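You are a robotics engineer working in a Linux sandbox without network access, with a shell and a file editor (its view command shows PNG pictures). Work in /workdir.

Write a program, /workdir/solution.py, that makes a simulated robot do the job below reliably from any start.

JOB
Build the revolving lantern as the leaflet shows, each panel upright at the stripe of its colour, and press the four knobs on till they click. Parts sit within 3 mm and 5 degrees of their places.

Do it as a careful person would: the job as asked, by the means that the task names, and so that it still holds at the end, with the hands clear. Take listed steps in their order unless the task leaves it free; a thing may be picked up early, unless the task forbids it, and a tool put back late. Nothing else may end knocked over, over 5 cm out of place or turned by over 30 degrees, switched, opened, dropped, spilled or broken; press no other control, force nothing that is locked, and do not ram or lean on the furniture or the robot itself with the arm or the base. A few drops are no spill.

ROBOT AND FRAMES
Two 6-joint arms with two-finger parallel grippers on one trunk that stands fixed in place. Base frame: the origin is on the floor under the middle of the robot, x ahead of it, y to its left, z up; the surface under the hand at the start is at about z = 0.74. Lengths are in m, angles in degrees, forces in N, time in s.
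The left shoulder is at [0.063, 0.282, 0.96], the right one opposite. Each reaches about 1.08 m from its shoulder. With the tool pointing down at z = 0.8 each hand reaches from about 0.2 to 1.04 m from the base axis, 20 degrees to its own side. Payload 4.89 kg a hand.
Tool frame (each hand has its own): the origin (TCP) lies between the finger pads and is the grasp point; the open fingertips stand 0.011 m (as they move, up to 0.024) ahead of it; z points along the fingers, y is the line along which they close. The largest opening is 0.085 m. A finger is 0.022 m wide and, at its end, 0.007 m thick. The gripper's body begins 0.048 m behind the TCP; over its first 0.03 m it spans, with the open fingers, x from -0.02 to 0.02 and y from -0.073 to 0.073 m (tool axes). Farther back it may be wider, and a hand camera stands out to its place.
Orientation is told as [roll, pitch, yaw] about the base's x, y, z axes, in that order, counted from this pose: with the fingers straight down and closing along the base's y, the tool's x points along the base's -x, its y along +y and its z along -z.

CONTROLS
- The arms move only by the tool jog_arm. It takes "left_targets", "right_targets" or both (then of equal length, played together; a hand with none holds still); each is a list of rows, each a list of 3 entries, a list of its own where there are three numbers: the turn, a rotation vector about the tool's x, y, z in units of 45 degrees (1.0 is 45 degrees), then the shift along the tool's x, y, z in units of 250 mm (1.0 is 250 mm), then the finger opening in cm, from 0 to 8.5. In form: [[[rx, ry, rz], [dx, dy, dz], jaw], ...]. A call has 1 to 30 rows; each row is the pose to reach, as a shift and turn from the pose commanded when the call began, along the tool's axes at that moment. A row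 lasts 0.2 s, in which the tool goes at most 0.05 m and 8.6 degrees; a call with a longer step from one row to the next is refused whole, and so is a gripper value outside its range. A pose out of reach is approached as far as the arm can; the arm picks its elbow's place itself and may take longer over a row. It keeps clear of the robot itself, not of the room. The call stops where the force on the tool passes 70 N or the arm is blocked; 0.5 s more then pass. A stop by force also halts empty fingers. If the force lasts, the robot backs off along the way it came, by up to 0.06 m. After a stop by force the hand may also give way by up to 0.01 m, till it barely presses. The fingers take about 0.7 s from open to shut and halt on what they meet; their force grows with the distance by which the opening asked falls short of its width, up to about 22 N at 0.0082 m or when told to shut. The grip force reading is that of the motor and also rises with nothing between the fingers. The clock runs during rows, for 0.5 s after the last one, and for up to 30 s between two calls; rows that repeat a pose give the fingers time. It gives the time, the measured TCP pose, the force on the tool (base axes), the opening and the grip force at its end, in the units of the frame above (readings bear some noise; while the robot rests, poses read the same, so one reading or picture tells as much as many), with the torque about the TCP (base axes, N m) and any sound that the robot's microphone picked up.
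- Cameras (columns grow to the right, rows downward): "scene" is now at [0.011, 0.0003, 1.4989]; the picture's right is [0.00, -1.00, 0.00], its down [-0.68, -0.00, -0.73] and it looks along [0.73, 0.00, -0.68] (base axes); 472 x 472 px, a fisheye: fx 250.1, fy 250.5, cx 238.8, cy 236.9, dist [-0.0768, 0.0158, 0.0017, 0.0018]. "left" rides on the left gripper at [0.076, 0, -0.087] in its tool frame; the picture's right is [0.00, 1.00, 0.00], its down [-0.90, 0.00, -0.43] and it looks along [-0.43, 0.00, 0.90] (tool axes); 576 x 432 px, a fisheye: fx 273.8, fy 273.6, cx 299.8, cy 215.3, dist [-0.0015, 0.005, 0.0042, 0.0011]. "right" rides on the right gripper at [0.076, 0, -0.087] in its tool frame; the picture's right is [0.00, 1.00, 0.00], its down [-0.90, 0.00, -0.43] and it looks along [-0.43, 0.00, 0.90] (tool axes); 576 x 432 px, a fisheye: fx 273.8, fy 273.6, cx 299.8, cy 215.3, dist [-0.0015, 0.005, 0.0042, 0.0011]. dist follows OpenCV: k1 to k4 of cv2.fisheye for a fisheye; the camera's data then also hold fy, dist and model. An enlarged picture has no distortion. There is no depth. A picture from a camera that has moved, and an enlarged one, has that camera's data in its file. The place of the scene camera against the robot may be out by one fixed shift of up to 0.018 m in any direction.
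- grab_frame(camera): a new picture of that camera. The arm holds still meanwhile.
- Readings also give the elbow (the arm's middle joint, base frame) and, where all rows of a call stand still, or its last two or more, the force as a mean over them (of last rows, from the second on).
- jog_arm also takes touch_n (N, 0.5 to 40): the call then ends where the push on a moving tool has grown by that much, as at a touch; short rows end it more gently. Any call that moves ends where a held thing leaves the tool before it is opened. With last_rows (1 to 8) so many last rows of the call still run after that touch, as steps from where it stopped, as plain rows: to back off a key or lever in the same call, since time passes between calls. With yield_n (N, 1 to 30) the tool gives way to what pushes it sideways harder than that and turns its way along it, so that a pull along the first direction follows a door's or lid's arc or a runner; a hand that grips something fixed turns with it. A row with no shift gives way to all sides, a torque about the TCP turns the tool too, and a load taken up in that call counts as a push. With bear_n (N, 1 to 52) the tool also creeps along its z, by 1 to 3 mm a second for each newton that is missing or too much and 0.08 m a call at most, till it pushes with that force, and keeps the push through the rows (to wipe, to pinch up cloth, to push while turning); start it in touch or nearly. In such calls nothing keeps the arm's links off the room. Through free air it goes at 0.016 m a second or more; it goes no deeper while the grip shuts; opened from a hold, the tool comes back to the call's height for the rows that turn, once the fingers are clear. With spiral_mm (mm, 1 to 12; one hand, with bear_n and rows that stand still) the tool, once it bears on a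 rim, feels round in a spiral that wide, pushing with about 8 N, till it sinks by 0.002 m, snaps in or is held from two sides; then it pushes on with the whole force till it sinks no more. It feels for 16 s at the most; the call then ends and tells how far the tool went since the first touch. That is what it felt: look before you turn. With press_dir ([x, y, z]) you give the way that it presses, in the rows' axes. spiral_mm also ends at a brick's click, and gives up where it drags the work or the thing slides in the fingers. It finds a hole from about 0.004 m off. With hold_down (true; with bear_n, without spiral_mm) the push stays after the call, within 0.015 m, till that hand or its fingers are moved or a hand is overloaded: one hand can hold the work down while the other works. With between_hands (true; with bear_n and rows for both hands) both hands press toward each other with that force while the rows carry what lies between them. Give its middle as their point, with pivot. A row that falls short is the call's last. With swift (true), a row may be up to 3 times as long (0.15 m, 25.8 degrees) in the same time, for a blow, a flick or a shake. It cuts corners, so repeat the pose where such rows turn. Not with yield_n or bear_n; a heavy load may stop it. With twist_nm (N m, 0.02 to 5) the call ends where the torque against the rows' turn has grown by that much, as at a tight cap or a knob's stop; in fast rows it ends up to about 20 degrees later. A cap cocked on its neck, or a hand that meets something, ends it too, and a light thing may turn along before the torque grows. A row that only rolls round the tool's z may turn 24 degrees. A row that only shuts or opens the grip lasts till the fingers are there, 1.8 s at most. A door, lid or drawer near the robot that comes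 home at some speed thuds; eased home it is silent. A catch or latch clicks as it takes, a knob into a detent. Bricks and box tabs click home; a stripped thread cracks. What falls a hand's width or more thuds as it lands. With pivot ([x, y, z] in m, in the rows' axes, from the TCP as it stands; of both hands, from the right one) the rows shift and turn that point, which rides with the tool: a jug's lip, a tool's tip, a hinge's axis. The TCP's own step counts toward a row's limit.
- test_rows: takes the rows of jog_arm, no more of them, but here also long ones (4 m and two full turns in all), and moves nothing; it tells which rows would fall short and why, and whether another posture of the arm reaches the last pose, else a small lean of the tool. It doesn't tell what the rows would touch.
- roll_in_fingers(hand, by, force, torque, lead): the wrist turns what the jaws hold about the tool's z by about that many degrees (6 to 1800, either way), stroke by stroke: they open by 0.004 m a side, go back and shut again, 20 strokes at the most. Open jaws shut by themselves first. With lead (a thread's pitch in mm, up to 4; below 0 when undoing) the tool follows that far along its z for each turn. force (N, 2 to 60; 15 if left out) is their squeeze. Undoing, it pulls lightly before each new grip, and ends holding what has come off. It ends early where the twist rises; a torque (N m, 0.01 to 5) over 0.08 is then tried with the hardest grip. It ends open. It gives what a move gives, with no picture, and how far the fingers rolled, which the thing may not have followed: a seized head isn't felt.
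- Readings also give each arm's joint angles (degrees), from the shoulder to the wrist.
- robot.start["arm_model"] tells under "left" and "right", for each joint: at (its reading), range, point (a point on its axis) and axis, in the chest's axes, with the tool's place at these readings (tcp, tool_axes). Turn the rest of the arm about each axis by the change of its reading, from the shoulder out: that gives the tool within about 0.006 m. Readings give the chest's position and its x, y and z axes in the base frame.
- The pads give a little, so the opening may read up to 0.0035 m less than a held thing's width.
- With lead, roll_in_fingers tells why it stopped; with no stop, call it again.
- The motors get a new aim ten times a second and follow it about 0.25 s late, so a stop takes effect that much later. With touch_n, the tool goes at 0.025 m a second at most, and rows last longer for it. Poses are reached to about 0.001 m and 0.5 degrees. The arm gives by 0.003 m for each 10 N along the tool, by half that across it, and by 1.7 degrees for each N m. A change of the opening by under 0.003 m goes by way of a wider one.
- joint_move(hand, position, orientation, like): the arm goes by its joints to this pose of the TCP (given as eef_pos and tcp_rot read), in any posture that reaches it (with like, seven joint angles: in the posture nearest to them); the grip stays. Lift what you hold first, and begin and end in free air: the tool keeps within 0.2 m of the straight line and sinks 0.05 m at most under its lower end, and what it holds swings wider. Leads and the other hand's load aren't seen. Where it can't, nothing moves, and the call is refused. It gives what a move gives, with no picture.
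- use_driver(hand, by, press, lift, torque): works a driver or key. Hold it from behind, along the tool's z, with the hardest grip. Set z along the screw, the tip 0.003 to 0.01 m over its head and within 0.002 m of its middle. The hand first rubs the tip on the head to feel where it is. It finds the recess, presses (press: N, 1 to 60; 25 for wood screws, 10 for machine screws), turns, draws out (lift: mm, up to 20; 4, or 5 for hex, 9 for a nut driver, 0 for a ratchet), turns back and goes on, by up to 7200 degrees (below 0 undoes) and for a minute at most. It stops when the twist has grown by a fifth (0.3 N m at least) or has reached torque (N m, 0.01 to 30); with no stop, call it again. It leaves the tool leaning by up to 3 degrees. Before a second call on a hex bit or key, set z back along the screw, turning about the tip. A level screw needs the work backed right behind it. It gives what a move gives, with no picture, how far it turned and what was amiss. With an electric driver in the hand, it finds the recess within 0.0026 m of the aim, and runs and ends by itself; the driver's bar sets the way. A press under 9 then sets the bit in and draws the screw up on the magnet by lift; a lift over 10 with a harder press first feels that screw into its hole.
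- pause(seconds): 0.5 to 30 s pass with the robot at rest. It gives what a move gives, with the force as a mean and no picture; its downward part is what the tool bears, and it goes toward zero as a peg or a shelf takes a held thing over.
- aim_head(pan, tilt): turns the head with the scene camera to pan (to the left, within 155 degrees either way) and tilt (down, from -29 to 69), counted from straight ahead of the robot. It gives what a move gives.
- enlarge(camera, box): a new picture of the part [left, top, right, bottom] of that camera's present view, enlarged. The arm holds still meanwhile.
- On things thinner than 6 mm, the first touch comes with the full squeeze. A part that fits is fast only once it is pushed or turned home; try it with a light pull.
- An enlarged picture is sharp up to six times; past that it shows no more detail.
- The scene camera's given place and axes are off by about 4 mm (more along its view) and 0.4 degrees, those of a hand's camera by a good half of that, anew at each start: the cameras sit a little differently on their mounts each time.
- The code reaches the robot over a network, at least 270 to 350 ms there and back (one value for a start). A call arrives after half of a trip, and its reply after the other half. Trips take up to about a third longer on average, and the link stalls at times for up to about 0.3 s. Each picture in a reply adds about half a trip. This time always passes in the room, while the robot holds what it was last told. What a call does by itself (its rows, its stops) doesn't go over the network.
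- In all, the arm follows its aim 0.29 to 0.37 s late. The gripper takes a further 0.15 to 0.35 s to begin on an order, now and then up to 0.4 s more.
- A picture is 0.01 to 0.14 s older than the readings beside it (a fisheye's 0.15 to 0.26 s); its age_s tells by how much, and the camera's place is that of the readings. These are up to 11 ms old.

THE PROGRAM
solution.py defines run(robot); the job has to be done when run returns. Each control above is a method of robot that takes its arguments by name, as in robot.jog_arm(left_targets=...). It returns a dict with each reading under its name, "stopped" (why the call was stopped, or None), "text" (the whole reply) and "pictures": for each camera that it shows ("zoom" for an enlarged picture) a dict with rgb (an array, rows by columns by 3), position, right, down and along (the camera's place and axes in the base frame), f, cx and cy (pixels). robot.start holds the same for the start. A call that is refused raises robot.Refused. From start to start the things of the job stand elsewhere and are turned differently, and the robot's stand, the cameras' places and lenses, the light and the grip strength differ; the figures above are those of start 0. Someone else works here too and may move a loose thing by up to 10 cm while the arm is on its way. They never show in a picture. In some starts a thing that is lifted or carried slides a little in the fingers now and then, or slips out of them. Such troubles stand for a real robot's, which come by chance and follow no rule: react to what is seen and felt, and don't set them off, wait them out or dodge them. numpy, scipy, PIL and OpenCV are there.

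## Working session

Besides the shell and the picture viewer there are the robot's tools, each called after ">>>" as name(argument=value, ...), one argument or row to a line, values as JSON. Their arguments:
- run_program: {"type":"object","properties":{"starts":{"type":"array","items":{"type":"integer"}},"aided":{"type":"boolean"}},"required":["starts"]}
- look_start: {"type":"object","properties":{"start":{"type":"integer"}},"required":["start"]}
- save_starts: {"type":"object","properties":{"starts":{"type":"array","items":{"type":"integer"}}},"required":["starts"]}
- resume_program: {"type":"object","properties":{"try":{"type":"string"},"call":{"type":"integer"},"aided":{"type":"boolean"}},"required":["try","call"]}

Start 0 reads:
time: 0.0
left_eef_pos: [0.539, 0.2973, 1.0383]
left_tcp_rot: [0.0, 0.0, 0.0]
left_ft_force: [0.3, 0.8, 0.0]
left_wrist_torque: [-0.01, 0.0, 0.0]
left_finger_gap: 0.0854
left_grasp_force: 0.1
left_joint angles: [-1.4, -0.2, 0.0, 105.7, 105.5, 90.0, -1.4]
left_elbow: [0.0579, 0.4127, 1.3823]
right_eef_pos: [0.6468, -0.201, 1.0301]
right_tcp_rot: [0.0, 0.0, 0.0]
right_ft_force: [0.0, 0.8, -0.2]
right_wrist_torque: [0.0, 0.0, -0.02]
right_finger_gap: 0.0852
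right_grasp_force: 0.1
right_joint angles: [8.1, 17.9, 0.0, 85.7, 103.6, 90.0, 8.1]
right_elbow: [0.1867, -0.3963, 1.3625]
chest position: [0.0001, 0.0, 0.9601]
chest axes: [[1.0, 0.0, 0.0], [0.0, 1.0, 0.0], [0.0, 0.0, 1.0]]
head pan, tilt: [0.2, 43.0]
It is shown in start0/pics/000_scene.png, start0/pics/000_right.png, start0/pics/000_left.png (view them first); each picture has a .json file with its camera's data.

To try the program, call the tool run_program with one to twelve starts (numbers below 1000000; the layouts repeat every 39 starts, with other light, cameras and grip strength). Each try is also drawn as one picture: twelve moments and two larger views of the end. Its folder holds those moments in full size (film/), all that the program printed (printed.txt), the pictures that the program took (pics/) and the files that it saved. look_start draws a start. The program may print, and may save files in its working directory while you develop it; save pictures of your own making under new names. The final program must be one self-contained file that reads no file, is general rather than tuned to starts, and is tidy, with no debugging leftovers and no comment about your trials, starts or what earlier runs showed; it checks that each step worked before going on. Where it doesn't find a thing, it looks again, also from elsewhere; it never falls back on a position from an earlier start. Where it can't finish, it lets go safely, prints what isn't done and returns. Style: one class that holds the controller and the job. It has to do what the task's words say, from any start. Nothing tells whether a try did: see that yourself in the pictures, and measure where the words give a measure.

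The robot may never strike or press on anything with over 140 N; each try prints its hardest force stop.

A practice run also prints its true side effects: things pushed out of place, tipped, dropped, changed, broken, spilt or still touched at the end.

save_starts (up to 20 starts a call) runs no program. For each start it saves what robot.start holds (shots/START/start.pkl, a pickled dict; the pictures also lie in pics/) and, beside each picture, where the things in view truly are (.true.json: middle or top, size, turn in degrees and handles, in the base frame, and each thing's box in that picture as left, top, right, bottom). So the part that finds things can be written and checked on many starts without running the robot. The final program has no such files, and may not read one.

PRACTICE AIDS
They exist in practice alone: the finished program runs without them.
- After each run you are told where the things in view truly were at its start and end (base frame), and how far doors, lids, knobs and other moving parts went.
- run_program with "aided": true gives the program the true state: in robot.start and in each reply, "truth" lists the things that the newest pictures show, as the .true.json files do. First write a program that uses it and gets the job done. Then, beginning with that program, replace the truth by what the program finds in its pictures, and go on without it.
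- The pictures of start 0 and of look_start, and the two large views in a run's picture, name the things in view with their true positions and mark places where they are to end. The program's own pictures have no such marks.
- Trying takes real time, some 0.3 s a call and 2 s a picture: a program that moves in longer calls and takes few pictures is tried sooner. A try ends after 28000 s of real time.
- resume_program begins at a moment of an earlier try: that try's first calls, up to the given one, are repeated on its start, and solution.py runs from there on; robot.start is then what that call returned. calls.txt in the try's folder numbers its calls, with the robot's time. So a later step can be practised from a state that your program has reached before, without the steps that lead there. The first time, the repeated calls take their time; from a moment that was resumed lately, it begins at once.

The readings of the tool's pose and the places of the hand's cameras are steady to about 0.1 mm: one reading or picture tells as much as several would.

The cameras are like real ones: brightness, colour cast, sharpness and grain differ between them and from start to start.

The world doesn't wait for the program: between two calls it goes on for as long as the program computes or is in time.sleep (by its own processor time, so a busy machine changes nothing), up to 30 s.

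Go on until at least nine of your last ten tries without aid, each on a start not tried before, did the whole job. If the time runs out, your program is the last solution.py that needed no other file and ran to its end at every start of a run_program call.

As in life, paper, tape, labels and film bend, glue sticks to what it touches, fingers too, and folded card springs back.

```bash
cd /workdir; ls -laR . | head -50; cat start0/pics/*.json; nproc; python3 -V; pip list 2>/dev/null
```

```text
.:
total 16
drwxr-xr-x  4 agent agent 4096 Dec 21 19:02 .
drwxr-xr-x 22 root  root  4096 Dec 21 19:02 ..
drwxr-xr-x  2 agent agent 4096 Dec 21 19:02 pics
drwxr-xr-x  3 agent agent 4096 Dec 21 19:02 start0

./pics:
total 8
drwxr-xr-x 2 agent agent 4096 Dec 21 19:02 .
drwxr-xr-x 4 agent agent 4096 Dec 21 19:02 ..

./start0:
total 12
drwxr-xr-x 3 agent agent 4096 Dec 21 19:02 .
drwxr-xr-x 4 agent agent 4096 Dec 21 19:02 ..
drwxr-xr-x 2 agent agent 4096 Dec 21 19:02 pics

./start0/pics:
total 952
drwxr-xr-x 2 agent agent   4096 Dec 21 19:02 .
drwxr-xr-x 3 agent agent   4096 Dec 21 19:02 ..
-rw-r--r-- 1 agent agent    264 Jan  1  1970 000_left.json
-rw-r--r-- 1 agent agent 333173 Jan  1  1970 000_left.png
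-rw-r--r-- 1 agent agent    271 Jan  1  1970 000_right.json
-rw-r--r-- 1 agent agent 326238 Jan  1  1970 000_right.png
-rw-r--r-- 1 agent agent    267 Jan  1  1970 000_scene.json
-rw-r--r-- 1 agent agent 288439 Jan  1  1970 000_scene.png
{"position": [0.4643, 0.297, 1.1239], "right": [-0.0003, 1.0, 0.0004], "down": [0.9029, 0.0001, 0.43], "along": [0.43, 0.0004, -0.9029], "f": 273.8, "cx": 299.8, "cy": 215.3, "fy": 273.6, "dist": [-0.0015, 0.005, 0.0042, 0.0011], "model": "fisheye", "age_s": 0.21}{"position": [0.5707, -0.2013, 1.1172], "right": [-0.0004, 1.0, 0.0004], "down": [0.9029, 0.0002, 0.4299], "along": [0.4299, 0.0005, -0.9029], "f": 273.8, "cx": 299.8, "cy": 215.3, "fy": 273.6, "dist": [-0.0015, 0.005, 0.0042, 0.0011], "model": "fisheye", "age_s": 0.178}{"position": [0.011, 0.0003, 1.4989], "right": [0.003, -1.0, 0.0], "down": [-0.6814, -0.002, -0.7319], "along": [0.7319, 0.0022, -0.6814], "f": 250.1, "cx": 238.8, "cy": 236.9, "fy": 250.5, "dist": [-0.0768, 0.0158, 0.0017, 0.0018], "model": "fisheye", "age_s": 0.18}2
Python 3.13.15
```

View /workdir/start0/pics/000_scene.png

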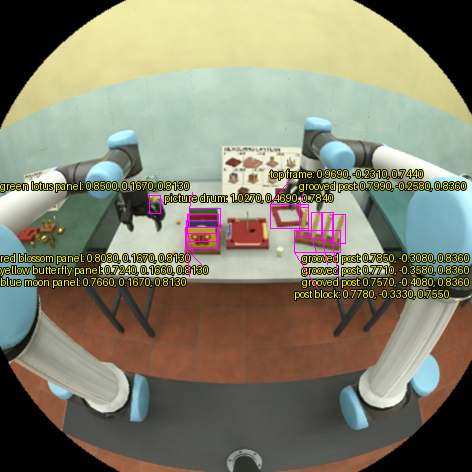

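View /workdir/start0/pics/000_right.png

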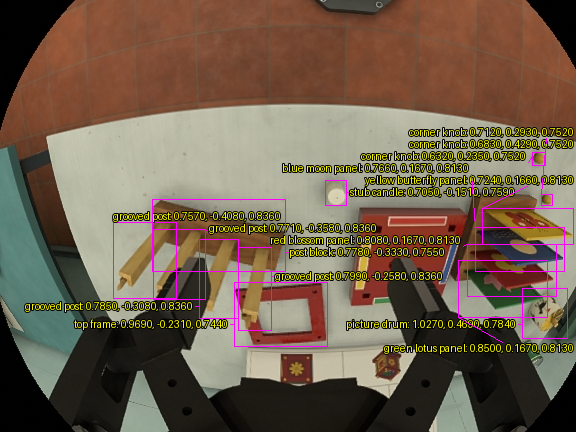

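View /workdir/start0/pics/000_left.png

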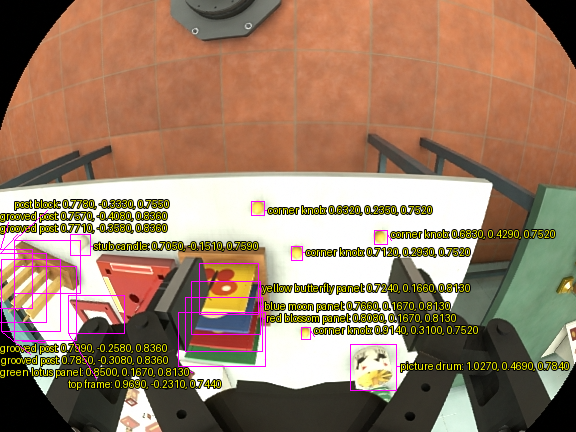

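>>> save_starts(
  starts=[0,1,2,3,4,5,6,7,8,9,10,11,12,13,14,15,16,17,18,19],
)

```text
shots/0: start.pkl, pics/000_scene.true.json, pics/000_right.true.json, pics/000_left.true.json
shots/1: start.pkl, pics/000_scene.true.json, pics/000_right.true.json, pics/000_left.true.json
shots/2: start.pkl, pics/000_scene.true.json, pics/000_right.true.json, pics/000_left.true.json
shots/3: start.pkl, pics/000_scene.true.json, pics/000_right.true.json, pics/000_left.true.json
shots/4: start.pkl, pics/000_scene.true.json, pics/000_right.true.json, pics/000_left.true.json
shots/5: start.pkl, pics/000_scene.true.json, pics/000_right.true.json, pics/000_left.true.json
shots/6: start.pkl, pics/000_scene.true.json, pics/000_right.true.json, pics/000_left.true.json
shots/7: start.pkl, pics/000_scene.true.json, pics/000_right.true.json, pics/000_left.true.json
shots/8: start.pkl, pics/000_scene.true.json, pics/000_right.true.json, pics/000_left.true.json
shots/9: start.pkl, pics/000_scene.true.json, pics/000_right.true.json, pics/000_left.true.json
shots/10: start.pkl, pics/000_scene.true.json, pics/000_right.true.json, pics/000_left.true.json
shots/11: start.pkl, pics/000_scene.true.json, pics/000_right.true.json, pics/000_left.true.json
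shots/12: start.pkl, pics/000_scene.true.json, pics/000_right.true.json, pics/000_left.true.json
shots/13: start.pkl, pics/000_scene.true.json, pics/000_right.true.json, pics/000_left.true.json
shots/14: start.pkl, pics/000_scene.true.json, pics/000_right.true.json, pics/000_left.true.json
shots/15: start.pkl, pics/000_scene.true.json, pics/000_right.true.json, pics/000_left.true.json
shots/16: start.pkl, pics/000_scene.true.json, pics/000_right.true.json, pics/000_left.true.json
shots/17: start.pkl, pics/000_scene.true.json, pics/000_right.true.json, pics/000_left.true.json
shots/18: start.pkl, pics/000_scene.true.json, pics/000_right.true.json, pics/000_left.true.json
shots/19: start.pkl, pics/000_scene.true.json, pics/000_right.true.json, pics/000_left.true.json
```

>>> look_start(
  start=1,
)

```text
time: 0.0
left_eef_pos: [0.5741, 0.2999, 1.0344]
left_tcp_rot: [0.0, 0.0, 0.0]
left_ft_force: [0.4, -0.1, 0.1]
left_wrist_torque: [0.03, 0.0, 0.03]
left_finger_gap: 0.0851
left_grasp_force: 0.1
left_joint angles: [-1.6, 4.5, 0.0, 101.4, 105.9, 90.0, -1.5]
left_elbow: [0.0953, 0.4108, 1.3834]
right_eef_pos: [0.4009, -0.6005, 1.0003]
right_tcp_rot: [0.0, 0.0, 0.0]
right_ft_force: [0.3, 0.6, 1.1]
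right_wrist_torque: [-0.02, 0.0, -0.03]
right_finger_gap: 0.0851
right_grasp_force: 0.1
right_joint angles: [-48.2, -14.8, 0.0, 124.0, 109.2, 90.0, -48.2]
right_elbow: [-0.0113, -0.3351, 1.3704]
chest position: [-0.0001, 0.0001, 0.96]
chest axes: [[1.0, 0.0, 0.0], [0.0, 1.0, 0.0], [0.0, 0.0, 1.0]]
head pan, tilt: [19.7, 30.8]
pictures: runs/002_start1/pics/000_scene.png, runs/002_start1/pics/000_right.png, runs/002_start1/pics/000_left.png
```

```bash
cd /workdir; ls shots/0 shots/0/pics; python3 -c "
import json,pickle
for c in ['scene','left','right']:
    print(c); 
    d=json.load(open(f'shots/0/pics/000_{c}.true.json'))
    if isinstance(d,list):
        for e in d: print(e)
    else: print(json.dumps(d,indent=0)[:6000])
s=pickle.load(open('shots/0/start.pkl','rb'))
for k,v in s.items():
    if k!='pictures': print(k,':',v)
"
```

```text
shots/0:
pics
start.pkl

shots/0/pics:
000_left.json
000_left.png
000_left.true.json
000_right.json
000_right.png
000_right.true.json
000_scene.json
000_scene.png
000_scene.true.json
scene
{
"time_s": 0.0,
"things": [
{
"name": "stub candle",
"centre": [
0.705,
-0.151,
0.759
],
"size": [
0.024,
0.024,
0.038
],
"yaw": 117.0,
"tilt": 0,
"foot_top_z": [
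0.74,
0.778
]
},
{
"name": "picture drum",
"centre": [
1.027,
0.469,
0.784
],
"size": [
0.084,
0.084,
0.089
],
"yaw": 104.0,
"tilt": 0,
"foot_top_z": [
0.74,
0.829
],
"box": [
149,
195,
160,
213
]
},
{
"name": "grooved post",
"centre": [
0.799,
-0.258,
0.836
],
"size": [
0.018,
0.018,
0.171
],
"yaw": -105.0,
"tilt": 0,
"foot_top_z": [
0.751,
0.922
],
"box": [
299,
207,
308,
237
]
},
{
"name": "grooved post",
"centre": [
0.785,
-0.308,
0.836
],
"size": [
0.018,
0.018,
0.171
],
"yaw": -105.0,
"tilt": 0,
"foot_top_z": [
0.751,
0.922
],
"box": [
311,
212,
321,
238
]
},
{
"name": "grooved post",
"centre": [
0.771,
-0.358,
0.836
],
"size": [
0.018,
0.018,
0.171
],
"yaw": -105.0,
"tilt": 0,
"foot_top_z": [
0.751,
0.922
],
"box": [
322,
212,
333,
241
]
},
{
"name": "grooved post",
"centre": [
0.757,
-0.408,
0.836
],
"size": [
0.018,
0.018,
0.171
],
"yaw": -105.0,
"tilt": 0,
"foot_top_z": [
0.751,
0.922
],
"box": [
332,
214,
345,
243
]
},
{
"name": "red blossom panel",
"centre": [
0.808,
0.167,
0.813
],
"size": [
0.122,
0.004,
0.13
],
"yaw": -90.0,
"tilt": 3,
"foot_top_z": [
0.748,
0.878
],
"box": [
187,
214,
218,
233
]
},
{
"name": "yellow butterfly panel",
"centre": [
0.724,
0.166,
0.813
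],
"size": [
0.122,
0.004,
0.13
],
"yaw": -90.0,
"tilt": 3,
"foot_top_z": [
0.748,
0.878
],
"box": [
185,
227,
217,
248
]
},
{
"name": "green lotus panel",
"centre": [
0.85,
0.167,
0.813
],
"size": [
0.122,
0.004,
0.13
],
"yaw": -90.0,
"tilt": 3,
"foot_top_z": [
0.748,
0.878
],
"box": [
189,
208,
220,
227
]
},
{
"name": "blue moon panel",
"centre": [
0.766,
0.167,
0.813
],
"size": [
0.122,
0.004,
0.13
],
"yaw": -90.0,
"tilt": 3,
"foot_top_z": [
0.748,
0.878
],
"box": [
186,
220,
218,
241
]
},
{
"name": "top frame",
"centre": [
0.969,
-0.231,
0.744
],
"size": [
0.158,
0.158,
0.009
],
"yaw": -84.0,
"tilt": 0,
"foot_top_z": [
0.74,
0.749
],
"box": [
270,
204,
308,
228
]
},
{
"name": "corner knob",
"centre": [
0.632,
0.235,
0.752
],
"size": [
0.019,
0.019,
0.024
],
"yaw": 111.0,
"tilt": 0,
"foot_top_z": [
0.74,
0.764
]
},
{
"name": "corner knob",
"centre": [
0.683,
0.429,
0.752
],
"size": [
0.019,
0.019,
0.024
],
"yaw": -81.0,
"tilt": 0,
"foot_top_z": [
0.74,
0.764
]
},
{
"name": "corner knob",
"centre": [
0.914,
0.31,
0.752
],
"size": [
0.019,
0.019,
0.024
],
"yaw": 56.0,
"tilt": 0,
"foot_top_z": [
0.74,
0.764
]
},
{
"name": "corner knob",
"centre": [
0.712,
0.293,
0.752
],
"size": [
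0.019,
0.019,
0.024
],
"yaw": 76.0,
"tilt": 0,
"foot_top_z": [
0.74,
0.764
]
},
{
"name": "post block",
"centre": [
0.778,
-0.333,
0.755
],
"size": [
0.21,
0.06,
0.03
],
"yaw": -105.0,
"tilt": 0,
"foot_top_z": [
0.74,
0.77
],
"box": [
294,
230,
340,
252
]
}
]
}
left
{
"time_s": 0.0,
"things": [
{
"name": "stub candle",
"centre": [
0.705,
-0.151,
0.759
],
"size": [
0.024,
0.024,
0.038
],
"yaw": 117.0,
"tilt": 0,
"foot_top_z": [
0.74,
0.778
],
"box": [
70,
234,
90,
255
]
},
{
"name": "picture drum",
"centre": [
1.027,
0.469,
0.784
],
"size": [
0.084,
0.084,
0.089
],
"yaw": 104.0,
"tilt": 0,
"foot_top_z": [
0.74,
0.829
],
"box": [
350,
344,
396,
390
]
},
{
"name": "grooved post",
"centre": [
0.799,
-0.258,
0.836
],
"size": [
0.018,
0.018,
0.171
],
"yaw": -105.0,
"tilt": 0,
"foot_top_z": [
0.751,
0.922
],
"box": [
14,
266,
76,
340
]
},
{
"name": "grooved post",
"centre": [
0.785,
-0.308,
0.836
],
"size": [
0.018,
0.018,
0.171
],
"yaw": -105.0,
"tilt": 0,
"foot_top_z": [
0.751,
0.922
],
"box": [
1,
259,
60,
331
]
},
{
"name": "grooved post",
"centre": [
0.771,
-0.358,
0.836
],
"size": [
0.018,
0.018,
0.171
],
"yaw": -105.0,
"tilt": 0,
"foot_top_z": [
0.751,
0.922
],
"box": [
-12,
253,
46,
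322
]
},
{
"name": "grooved post",
"centre": [
0.757,
-0.408,
0.836
],
"size": [
0.018,
0.018,
0.171
],
"yaw": -105.0,
"tilt": 0,
"foot_top_z": [
0.751,
0.922
],
"box": [
-15,
249,
32,
308
]
},
{
"name": "red blossom panel",
"centre": [
0.808,
0.167,
0.813
],
"size": [
0.122,
0.004,
0.13
],
"yaw": -90.0,
"tilt": 3,
"foot_top_z": [
0.748,
0.878
],
"box": [
185,
297,
262,
351
]
},
{
"name": "yellow butterfly panel",
"centre": [
0.724,
0.166,
0.813
],
"size": [
0.122,
0.004,
0.13
],
"yaw": -90.0,
"tilt": 3,
"foot_top_z": [
0.748,
0.878
],
"box": [
199,
263,
258,
314
]
},
{
"name": "green lotus panel",
"centre": [
0.85,
0.167,
0.813
],
"size": [
0.122,
0.004,
0.13
],
"yaw": -90.0,
"tilt": 3,
"foot_top_z": [
0.748,
0.878
],
"box": [
178,
312,
265,
366
]
},
{
"name": "blue moon panel",
"centre": [
0.766,
0.167,
0.813
],
"size": [
0.122,
0.004,
0.13
],
"yaw": -90.0,
"tilt": 3,
"foot_top_z": [
0.748,
0.878
],
"box": [
191,
281,
260,
334
]
},
{
"name": "top frame",
"centre": [
0.969,
-0.231,
0.744
],
"size": [
0.158,
0.158,
0.009
],
"yaw": -84.0,
"tilt": 0,
"foot_top_z": [
0.74,
0.749
],
"box": [
68,
295,
124,
333
]
},
{
"name": "corner knob",
"centre": [
0.632,
0.235,
0.752
],
"size": [
0.019,
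0.019,
0.024
],
"yaw": 111.0,
"tilt": 0,
"foot_top_z": [
0.74,
0.764
],
"box": [
251,
201,
264,
215
]
},
{
"name": "corner knob",
"centre": [
0.683,
0.429,
0.752
],
"size": [
0.019,
0.019,
0.024
],
"yaw": -81.0,
"tilt": 0,
"foot_top_z": [
0.74,
0.764
],
"box": [
374,
230,
387,
244
]
},
{
"name": "corner knob",
"centre": [
0.914,
0.31,
0.752
],
"size": [
0.019,
0.019,
0.024
],
"yaw": 56.0,
"tilt": 0,
"foot_top_z": [
0.74,
0.764
],
"box": [
301,
327,
310,
339
]
},
{
"name": "corner knob",
"centre": [
0.712,
0.293,
0.752
],
"size": [
0.019,
0.019,
0.024
],
"yaw": 76.0,
"tilt": 0,
"foot_top_z": [
0.74,
0.764
],
"box": [
291,
246,
302,
260
]
},
{
"name": "post block",
"centre": [
0.778,
-0.333,
0.755
],
"size": [
0.21,
0.06,
0.03
],
"yaw": -105.0,
"tilt": 0,
"foot_top_z": [
0.74,
0.77
],
"box": [
14,
240,
80,
293
]
}
]
}
right
{
"time_s": 0.0,
"things": [
{
"name": "stub candle",
"centre": [
0.705,
-0.151,
0.759
],
"size": [
0.024,
0.024,
0.038
],
"yaw": 117.0,
"tilt": 0,
"foot_top_z": [
0.74,
0.778
],
"box": [
325,
180,
346,
205
]
},
{
"name": "picture drum",
"centre": [
1.027,
0.469,
0.784
],
"size": [
0.084,
0.084,
0.089
],
"yaw": 104.0,
"tilt": 0,
"foot_top_z": [
0.74,
0.829
],
"box": [
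522,
288,
567,
338
]
},
{
"name": "grooved post",
"centre": [
0.799,
-0.258,
0.836
],
"size": [
0.018,
0.018,
0.171
],
"yaw": -105.0,
"tilt": 0,
"foot_top_z": [
0.751,
0.922
],
"box": [
238,
247,
271,
330
]
},
{
"name": "grooved post",
"centre": [
0.785,
-0.308,
0.836
],
"size": [
0.018,
0.018,
0.171
],
"yaw": -105.0,
"tilt": 0,
"foot_top_z": [
0.751,
0.922
],
"box": [
199,
239,
238,
318
]
},
{
"name": "grooved post",
"centre": [
0.771,
-0.358,
0.836
],
"size": [
0.018,
0.018,
0.171
],
"yaw": -105.0,
"tilt": 0,
"foot_top_z": [
0.751,
0.922
],
"box": [
153,
229,
205,
299
]
},
{
"name": "grooved post",
"centre": [
0.757,
-0.408,
0.836
],
"size": [
0.018,
0.018,
0.171
],
"yaw": -105.0,
"tilt": 0,
"foot_top_z": [
0.751,
0.922
],
"box": [
113,
222,
176,
298
]
},
{
"name": "red blossom panel",
"centre": [
0.808,
0.167,
0.813
],
"size": [
0.122,
0.004,
0.13
],
"yaw": -90.0,
"tilt": 3,
"foot_top_z": [
0.748,
0.878
],
"box": [
467,
244,
556,
296
]
},
{
"name": "yellow butterfly panel",
"centre": [
0.724,
0.166,
0.813
],
"size": [
0.122,
0.004,
0.13
],
"yaw": -90.0,
"tilt": 3,
"foot_top_z": [
0.748,
0.878
],
"box": [
482,
208,
573,
244
]
},
{
"name": "green lotus panel",
"centre": [
0.85,
0.167,
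0.813
],
"size": [
0.122,
0.004,
0.13
],
"yaw": -90.0,
"tilt": 3,
"foot_top_z": [
0.748,
0.878
],
"box": [
458,
260,
547,
317
]
},
{
"name": "blue moon panel",
"centre": [
0.766,
0.167,
0.813
],
"size": [
0.122,
0.004,
0.13
],
"yaw": -90.0,
"tilt": 3,
"foot_top_z": [
0.748,
0.878
],
"box": [
475,
227,
564,
271
]
},
{
"name": "top frame",
"centre": [
0.969,
-0.231,
0.744
],
"size": [
0.158,
0.158,
0.009
],
"yaw": -84.0,
"tilt": 0,
"foot_top_z": [
0.74,
0.749
],
"box": [
234,
282,
327,
346
]
},
{
"name": "corner knob",
"centre": [
0.632,
0.235,
0.752
],
"size": [
0.019,
0.019,
0.024
],
"yaw": 111.0,
"tilt": 0,
"foot_top_z": [
0.74,
0.764
],
"box": [
532,
152,
545,
165
]
},
{
"name": "corner knob",
"centre": [
0.683,
0.429,
0.752
],
"size": [
0.019,
0.019,
0.024
],
"yaw": -81.0,
"tilt": 0,
"foot_top_z": [
0.74,
0.764
],
"box": [
578,
184,
588,
195
]
},
{
"name": "corner knob",
"centre": [
0.914,
0.31,
0.752
],
"size": [
0.019,
0.019,
0.024
],
"yaw": 56.0,
"tilt": 0,
"foot_top_z": [
0.74,
0.764
]
},
{
"name": "corner knob",
"centre": [
0.712,
0.293,
0.752
],
"size": [
0.019,
0.019,
0.024
],
"yaw": 76.0,
"tilt": 0,
"foot_top_z": [
0.74,
0.764
],
"box": [
541,
194,
552,
205
]
},
{
"name": "post block",
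"centre": [
0.778,
-0.333,
0.755
],
"size": [
0.21,
0.06,
0.03
],
"yaw": -105.0,
"tilt": 0,
"foot_top_z": [
0.74,
0.77
],
"box": [
152,
199,
285,
271
]
}
]
}
stopped : None
text : time: 0.0
left_eef_pos: [0.539, 0.2973, 1.0383]
left_tcp_rot: [0.0, 0.0, 0.0]
left_ft_force: [0.3, 0.8, 0.0]
left_wrist_torque: [-0.01, 0.0, 0.0]
left_finger_gap: 0.0854
left_grasp_force: 0.1
left_joint angles: [-1.4, -0.2, 0.0, 105.7, 105.5, 90.0, -1.4]
left_elbow: [0.0579, 0.4127, 1.3823]
right_eef_pos: [0.6468, -0.201, 1.0301]
right_tcp_rot: [0.0, 0.0, 0.0]
right_ft_force: [0.0, 0.8, -0.2]
right_wrist_torque: [0.0, 0.0, -0.02]
right_finger_gap: 0.0852
right_grasp_force: 0.1
right_joint angles: [8.1, 17.9, 0.0, 85.7, 103.6, 90.0, 8.1]
right_elbow: [0.1867, -0.3963, 1.3625]
chest position: [0.0001, 0.0, 0.9601]
chest axes: [[1.0, 0.0, 0.0], [0.0, 1.0, 0.0], [0.0, 0.0, 1.0]]
head pan, tilt: [0.2, 43.0]
time : 0.0
left_eef_pos : [0.539, 0.2973, 1.0383]
left_tcp_rot : [0.0, 0.0, 0.0]
left_ft_force : [0.3, 0.8, 0.0]
left_wrist_torque : [-0.01, 0.0, 0.0]
left_finger_gap : 0.0854
left_grasp_force : 0.1
left_joint angles : [-1.4, -0.2, 0.0, 105.7, 105.5, 90.0, -1.4]
left_elbow : [0.0579, 0.4127, 1.3823]
right_eef_pos : [0.6468, -0.201, 1.0301]
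right_tcp_rot : [0.0, 0.0, 0.0]
right_ft_force : [0.0, 0.8, -0.2]
right_wrist_torque : [0.0, 0.0, -0.02]
right_finger_gap : 0.0852
right_grasp_force : 0.1
right_joint angles : [8.1, 17.9, 0.0, 85.7, 103.6, 90.0, 8.1]
right_elbow : [0.1867, -0.3963, 1.3625]
chest position : [0.0001, 0.0, 0.9601]
chest axes : [[1.0, 0.0, 0.0], [0.0, 1.0, 0.0], [0.0, 0.0, 1.0]]
head pan, tilt : [0.2, 43.0]
arm_model : {'left': {'at': [-1.35, -0.23, 0.0, 105.73, 105.51, 90.0, -1.35], 'range': [[-170.0, 170.0], [-95.0, 112.0], [0.0, 0.0], [2.0, 164.0], [-66.0, 273.0], [-170.0, 170.0], [-175.0, 175.0]], 'point': [[0.06, 0.42, 0.0], [0.0633, 0.282, 0.0], [0.0633, 0.282, 0.0], [0.0585, 0.413, 0.425], [0.4361, 0.4219, 0.3202], [0.4391, 0.2949, 0.3202], [0.5391, 0.2973, 0.2202]], 'axis': [[0.0, 0.0, -1.0], [-0.0236, 0.9997, 0.0], [0.0, 0.0, 0.0], [-0.0236, 0.9997, 0.0], [0.0236, -0.9997, 0.0], [0.9997, 0.0236, 0.0001], [-0.0001, 0.0, 1.0]], 'slides': [False, False, False, False, False, False, False], 'tcp': [0.5391, 0.2973, 0.0782], 'tool_axes': [[-1.0, 0.0, -0.0001], [0.0, 1.0, 0.0], [0.0001, 0.0, -1.0]]}, 'right': {'at': [8.12, 17.93, 0.0, 85.68, 103.61, 90.0, 8.12], 'range': [[-170.0, 170.0], [-95.0, 112.0], [0.0, 0.0], [2.0, 164.0], [-66.0, 273.0], [-170.0, 170.0], [-175.0, 175.0]], 'point': [[0.06, -0.42, 0.0], [0.0405, -0.2834, 0.0], [0.0405, -0.2834, 0.0], [0.1885, -0.3946, 0.4044], [0.5657, -0.3408, 0.3122], [0.5478, -0.2151, 0.3122], [0.6468, -0.2009, 0.2122]], 'axis': [[0.0, 0.0, 1.0], [-0.1412, 0.99, 0.0], [0.0, 0.0, 0.0], [-0.1412, 0.99, 0.0], [0.1412, -0.99, 0.0], [-0.99, -0.1412, 0.0], [0.0, 0.0, -1.0]], 'slides': [False, False, False, False, False, False, False], 'tcp': [0.6468, -0.2009, 0.0701], 'tool_axes': [[-1.0, 0.0, 0.0], [0.0, 1.0, 0.0], [0.0, 0.0, -1.0]]}}
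```

View /workdir/runs/002_start1/pics/000_scene.png

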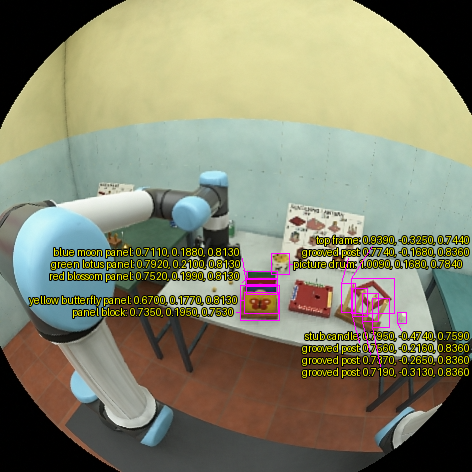

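```bash
cd /workdir; cat > solution.py <<'EOF'
import numpy as np
def run(robot):
    for k,v in robot.start.items():
        if k not in ('pictures','arm_model','text'): print(k,v)
    r=robot.enlarge(camera='scene',box=[215,135,305,210])
    print(r['text']); print({k:v for k,v in r['pictures']['zoom'].items() if k!='rgb'}, r['pictures']['zoom']['rgb'].shape)
    r=robot.enlarge(camera='scene',box=[215,200,285,260])
    r=robot.enlarge(camera='scene',box=[170,195,240,260])
    r=robot.enlarge(camera='scene',box=[270,195,350,260])
    r=robot.enlarge(camera='scene',box=[0,160,100,260])
    r=robot.enlarge(camera='right',box=[340,190,480,320])
    r=robot.enlarge(camera='right',box=[110,190,290,340])
    r=robot.enlarge(camera='right',box=[220,270,340,360])
    r=robot.enlarge(camera='left',box=[240,190,320,270])
    r=robot.enlarge(camera='left',box=[335,330,410,400])
EOF
```

```text
(no output)
```

>>> run_program(
  starts=[0],
  aided=true,
)

```text
start 0: the program ran to its end; ended at 6 s after 10 calls; force stops 0; side effects: none; picture: runs/003_start0/film.png
truly, at the start (base frame, m): stub candle middle [0.705, -0.151, 0.759], turned 117.0 degrees; picture drum middle [1.027, 0.469, 0.784], turned 104.0 degrees; grooved post middle [0.799, -0.258, 0.836], turned -105.0 degrees; grooved post middle [0.785, -0.308, 0.836], turned -105.0 degrees; grooved post middle [0.771, -0.358, 0.836], turned -105.0 degrees; grooved post middle [0.757, -0.408, 0.836], turned -105.0 degrees; red blossom panel middle [0.808, 0.167, 0.813], turned -90.0 degrees; yellow butterfly panel middle [0.724, 0.166, 0.813], turned -90.0 degrees; green lotus panel middle [0.85, 0.167, 0.813], turned -90.0 degrees; blue moon panel middle [0.766, 0.167, 0.813],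 turned -90.0 degrees; top frame middle [0.969, -0.231, 0.744], turned -84.0 degrees; corner knob middle [0.632, 0.235, 0.752], turned 111.0 degrees; corner knob middle [0.683, 0.429, 0.752], turned -81.0 degrees; corner knob middle [0.914, 0.31, 0.752], turned 56.0 degrees; corner knob middle [0.712, 0.293, 0.752], turned 76.0 degrees; post block middle [0.778, -0.333, 0.755], turned -105.0 degrees
truly, at the end (base frame, m): stub candle middle [0.705, -0.151, 0.759], turned 117.0 degrees; picture drum middle [1.027, 0.469, 0.784], turned 104.0 degrees; grooved post middle [0.799, -0.258, 0.836], turned -105.0 degrees; grooved post middle [0.785, -0.308, 0.836], turned -105.0 degrees; grooved post middle [0.771, -0.358, 0.836], turned -105.0 degrees; grooved post middle [0.757, -0.408, 0.836], turned -105.0 degrees; red blossom panel middle [0.808, 0.167, 0.813], turned -90.0 degrees; yellow butterfly panel middle [0.724, 0.166, 0.813], turned -90.0 degrees; green lotus panel middle [0.85, 0.167, 0.813], turned -90.0 degrees; blue moon panel middle [0.766, 0.167, 0.813], turned -90.0 degrees; top frame middle [0.969, -0.231, 0.744], turned -84.0 degrees; corner knob middle [0.632, 0.235, 0.752], turned 111.0 degrees; corner knob middle [0.683, 0.429, 0.752], turned -81.0 degrees; corner knob middle [0.914, 0.31, 0.752], turned 56.0 degrees; corner knob middle [0.712, 0.293, 0.752], turned 76.0 degrees; post block middle [0.778, -0.333, 0.755], turned -105.0 degrees
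0.74, 0.778]}, {'name': 'picture drum', 'centre': [1.027, 0.469, 0.784], 'size': [0.084, 0.084, 0.089], 'yaw': 104.0, 'tilt': 0, 'foot_top_z': [0.74, 0.829]}, {'name': 'grooved post', 'centre': [0.799, -0.258, 0.836], 'size': [0.018, 0.018, 0.171], 'yaw': -105.0, 'tilt': 0, 'foot_top_z': [0.751, 0.922]}, {'name': 'grooved post', 'centre': [0.785, -0.308, 0.836], 'size': [0.018, 0.018, 0.171], 'yaw': -105.0, 'tilt': 0, 'foot_top_z': [0.751, 0.922]}, {'name': 'grooved post', 'centre': [0.771, -0.358, 0.836], 'size': [0.018, 0.018, 0.171], 'yaw': -105.0, 'tilt': 0, 'foot_top_z': [0.751, 0.922]}, {'name': 'grooved post', 'centre': [0.757, -0.408, 0.836], 'size': [0.018, 0.018, 0.171], 'yaw': -105.0, 'tilt': 0, 'foot_top_z': [0.751, 0.922]}, {'name': 'red blossom panel', 'centre': [0.808, 0.167, 0.813], 'size': [0.122, 0.004, 0.13], 'yaw': -90.0, 'tilt': 3, 'foot_top_z': [0.748, 0.878]}, {'name': 'yellow butterfly panel', 'centre': [0.724, 0.166, 0.813], 'size': [0.122, 0.004, 0.13], 'yaw': -90.0, 'tilt': 3, 'foot_top_z': [0.748, 0.878]}, {'name': 'green lotus panel', 'centre': [0.85, 0.167, 0.813], 'size': [0.122, 0.004, 0.13], 'yaw': -90.0, 'tilt': 3, 'foot_top_z': [0.748, 0.878]}, {'name': 'blue moon panel', 'centre': [0.766, 0.167, 0.813], 'size': [0.122, 0.004, 0.13], 'yaw': -90.0, 'tilt': 3, 'foot_top_z': [0.748, 0.878]}, {'name': 'top frame', 'centre': [0.969, -0.231, 0.744], 'size': [0.158, 0.158, 0.009], 'yaw': -84.0, 'tilt': 0, 'foot_top_z': [0.74, 0.749]}, {'name': 'corner knob', 'centre': [0.632, 0.235, 0.752], 'size': [0.019, 0.019, 0.024], 'yaw': 111.0, 'tilt': 0, 'foot_top_z': [0.74, 0.764]}, {'name': 'corner knob', 'centre': [0.683, 0.429, 0.752], 'size': [0.019, 0.019, 0.024], 'yaw': -81.0, 'tilt': 0, 'foot_top_z': [0.74, 0.764]}, {'name': 'corner knob', 'centre':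 [0.914, 0.31, 0.752], 'size': [0.019, 0.019, 0.024], 'yaw': 56.0, 'tilt': 0, 'foot_top_z': [0.74, 0.764]}, {'name': 'corner knob', 'centre': [0.712, 0.293, 0.752], 'size': [0.019, 0.019, 0.024], 'yaw': 76.0, 'tilt': 0, 'foot_top_z': [0.74, 0.764]}, {'name': 'post block', 'centre': [0.778, -0.333, 0.755], 'size': [0.21, 0.06, 0.03], 'yaw': -105.0, 'tilt': 0, 'foot_top_z': [0.74, 0.77]}]
4.76 times; it has an f, cx and cy of its own
{'position': array([1.1000e-02, 3.0000e-04, 1.4989e+00]), 'right': array([ 0.003, -1.   ,  0.   ]), 'down': array([-0.6814, -0.002 , -0.7319]), 'along': array([ 0.7319,  0.0022, -0.6814]), 'f': 1191.1, 'cx': 122.2, 'cy': 569.2, 'age_s': 0.161} (472, 472, 3)
```

```bash
cd /workdir; ls -R runs/003_start0; cat runs/003_start0/calls.txt; cat runs/003_start0/pics/001*.json; python3 -c "
import cv2,glob,numpy as np
fs=sorted(glob.glob('runs/003_start0/pics/*zoom*.png'))
print(fs)
for f in fs: print(cv2.imread(f).shape)
im=cv2.imread(fs[0]); cv2.imwrite('pics/leaf.png',cv2.resize(im,None,fx=2.2,fy=2.2,interpolation=cv2.INTER_CUBIC))
"
```

```text
runs/003_start0:
calls.txt
film
film.png
pics
printed.txt
solution.py

runs/003_start0/film:
00_0s.png
01_0s.png
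02_0s.png
03_6s.png
04_6s.png
05_6s.png
06_6s.png
07_6s.png
08_6s.png
09_6s.png
10_6s.png
11_6s.png

runs/003_start0/pics:
000_left.json
000_left.png
000_right.json
000_right.png
000_scene.json
000_scene.png
001_zoom.json
001_zoom.png
002_zoom.json
002_zoom.png
003_zoom.json
003_zoom.png
004_zoom.json
004_zoom.png
005_zoom.json
005_zoom.png
006_zoom.json
006_zoom.png
007_zoom.json
007_zoom.png
008_zoom.json
008_zoom.png
009_zoom.json
009_zoom.png
010_zoom.json
010_zoom.png
1 0.3 s enlarge
2 0.8 s enlarge
3 1.4 s enlarge
4 1.9 s enlarge
5 2.5 s enlarge
6 3.0 s enlarge
7 3.6 s enlarge
8 4.1 s enlarge
9 4.7 s enlarge
10 5.2 s enlarge
{"position": [0.011, 0.0003, 1.4989], "right": [0.003, -1.0, 0.0], "down": [-0.6814, -0.002, -0.7319], "along": [0.7319, 0.0022, -0.6814], "f": 1191.1, "cx": 122.2, "cy": 569.2, "age_s": 0.161}['runs/003_start0/pics/001_zoom.png', 'runs/003_start0/pics/002_zoom.png', 'runs/003_start0/pics/003_zoom.png', 'runs/003_start0/pics/004_zoom.png', 'runs/003_start0/pics/005_zoom.png', 'runs/003_start0/pics/006_zoom.png', 'runs/003_start0/pics/007_zoom.png', 'runs/003_start0/pics/008_zoom.png', 'runs/003_start0/pics/009_zoom.png', 'runs/003_start0/pics/010_zoom.png']
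(472, 472, 3)
(472, 472, 3)
(472, 472, 3)
(472, 472, 3)
(472, 472, 3)
(576, 576, 3)
(576, 576, 3)
(576, 576, 3)
(576, 576, 3)
(576, 576, 3)
```

View /workdir/pics/leaf.png

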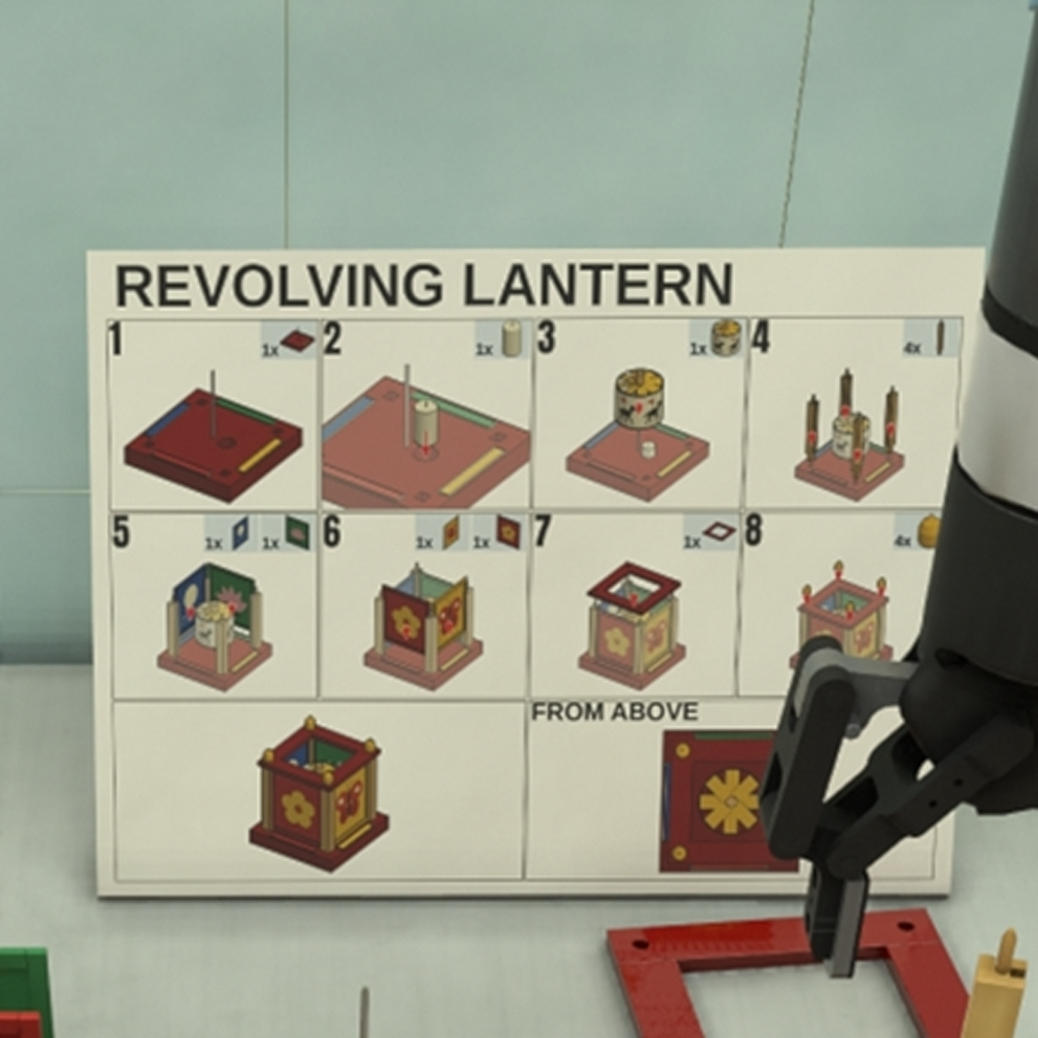

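```bash
cd /workdir; cat > mont.py <<'EOF'
import cv2,sys,numpy as np
# usage: mont.py out cols size files...
out=sys.argv[1]; cols=int(sys.argv[2]); sz=int(sys.argv[3]); fs=sys.argv[4:]
ims=[]
for f in fs:
    im=cv2.imread(f); s=sz/max(im.shape[:2]); im=cv2.resize(im,None,fx=s,fy=s,interpolation=cv2.INTER_AREA if s<1 else cv2.INTER_CUBIC)
    ims.append((f,im))
H=max(i.shape[0] for _,i in ims); W=max(i.shape[1] for _,i in ims)
rows=(len(ims)+cols-1)//cols
M=np.zeros((rows*H,cols*W,3),np.uint8)
for k,(f,im) in enumerate(ims):
    r,c=divmod(k,cols); M[r*H:r*H+im.shape[0],c*W:c*W+im.shape[1]]=im
    p=f.split('/'); lab=(p[-3][-10:]+'/' if len(p)>2 else '')+p[-1][:-4]
    cv2.putText(M,lab,(c*W+3,r*H+13),0,0.42,(0,0,0),3); cv2.putText(M,lab,(c*W+3,r*H+13),0,0.42,(0,255,255),1)
cv2.imwrite(out,M)
EOF
P=runs/003_start0/pics; python3 mont.py pics/m.png 3 520 $P/00[2-9]_zoom.png $P/010_zoom.png
```

```text
(no output)
```

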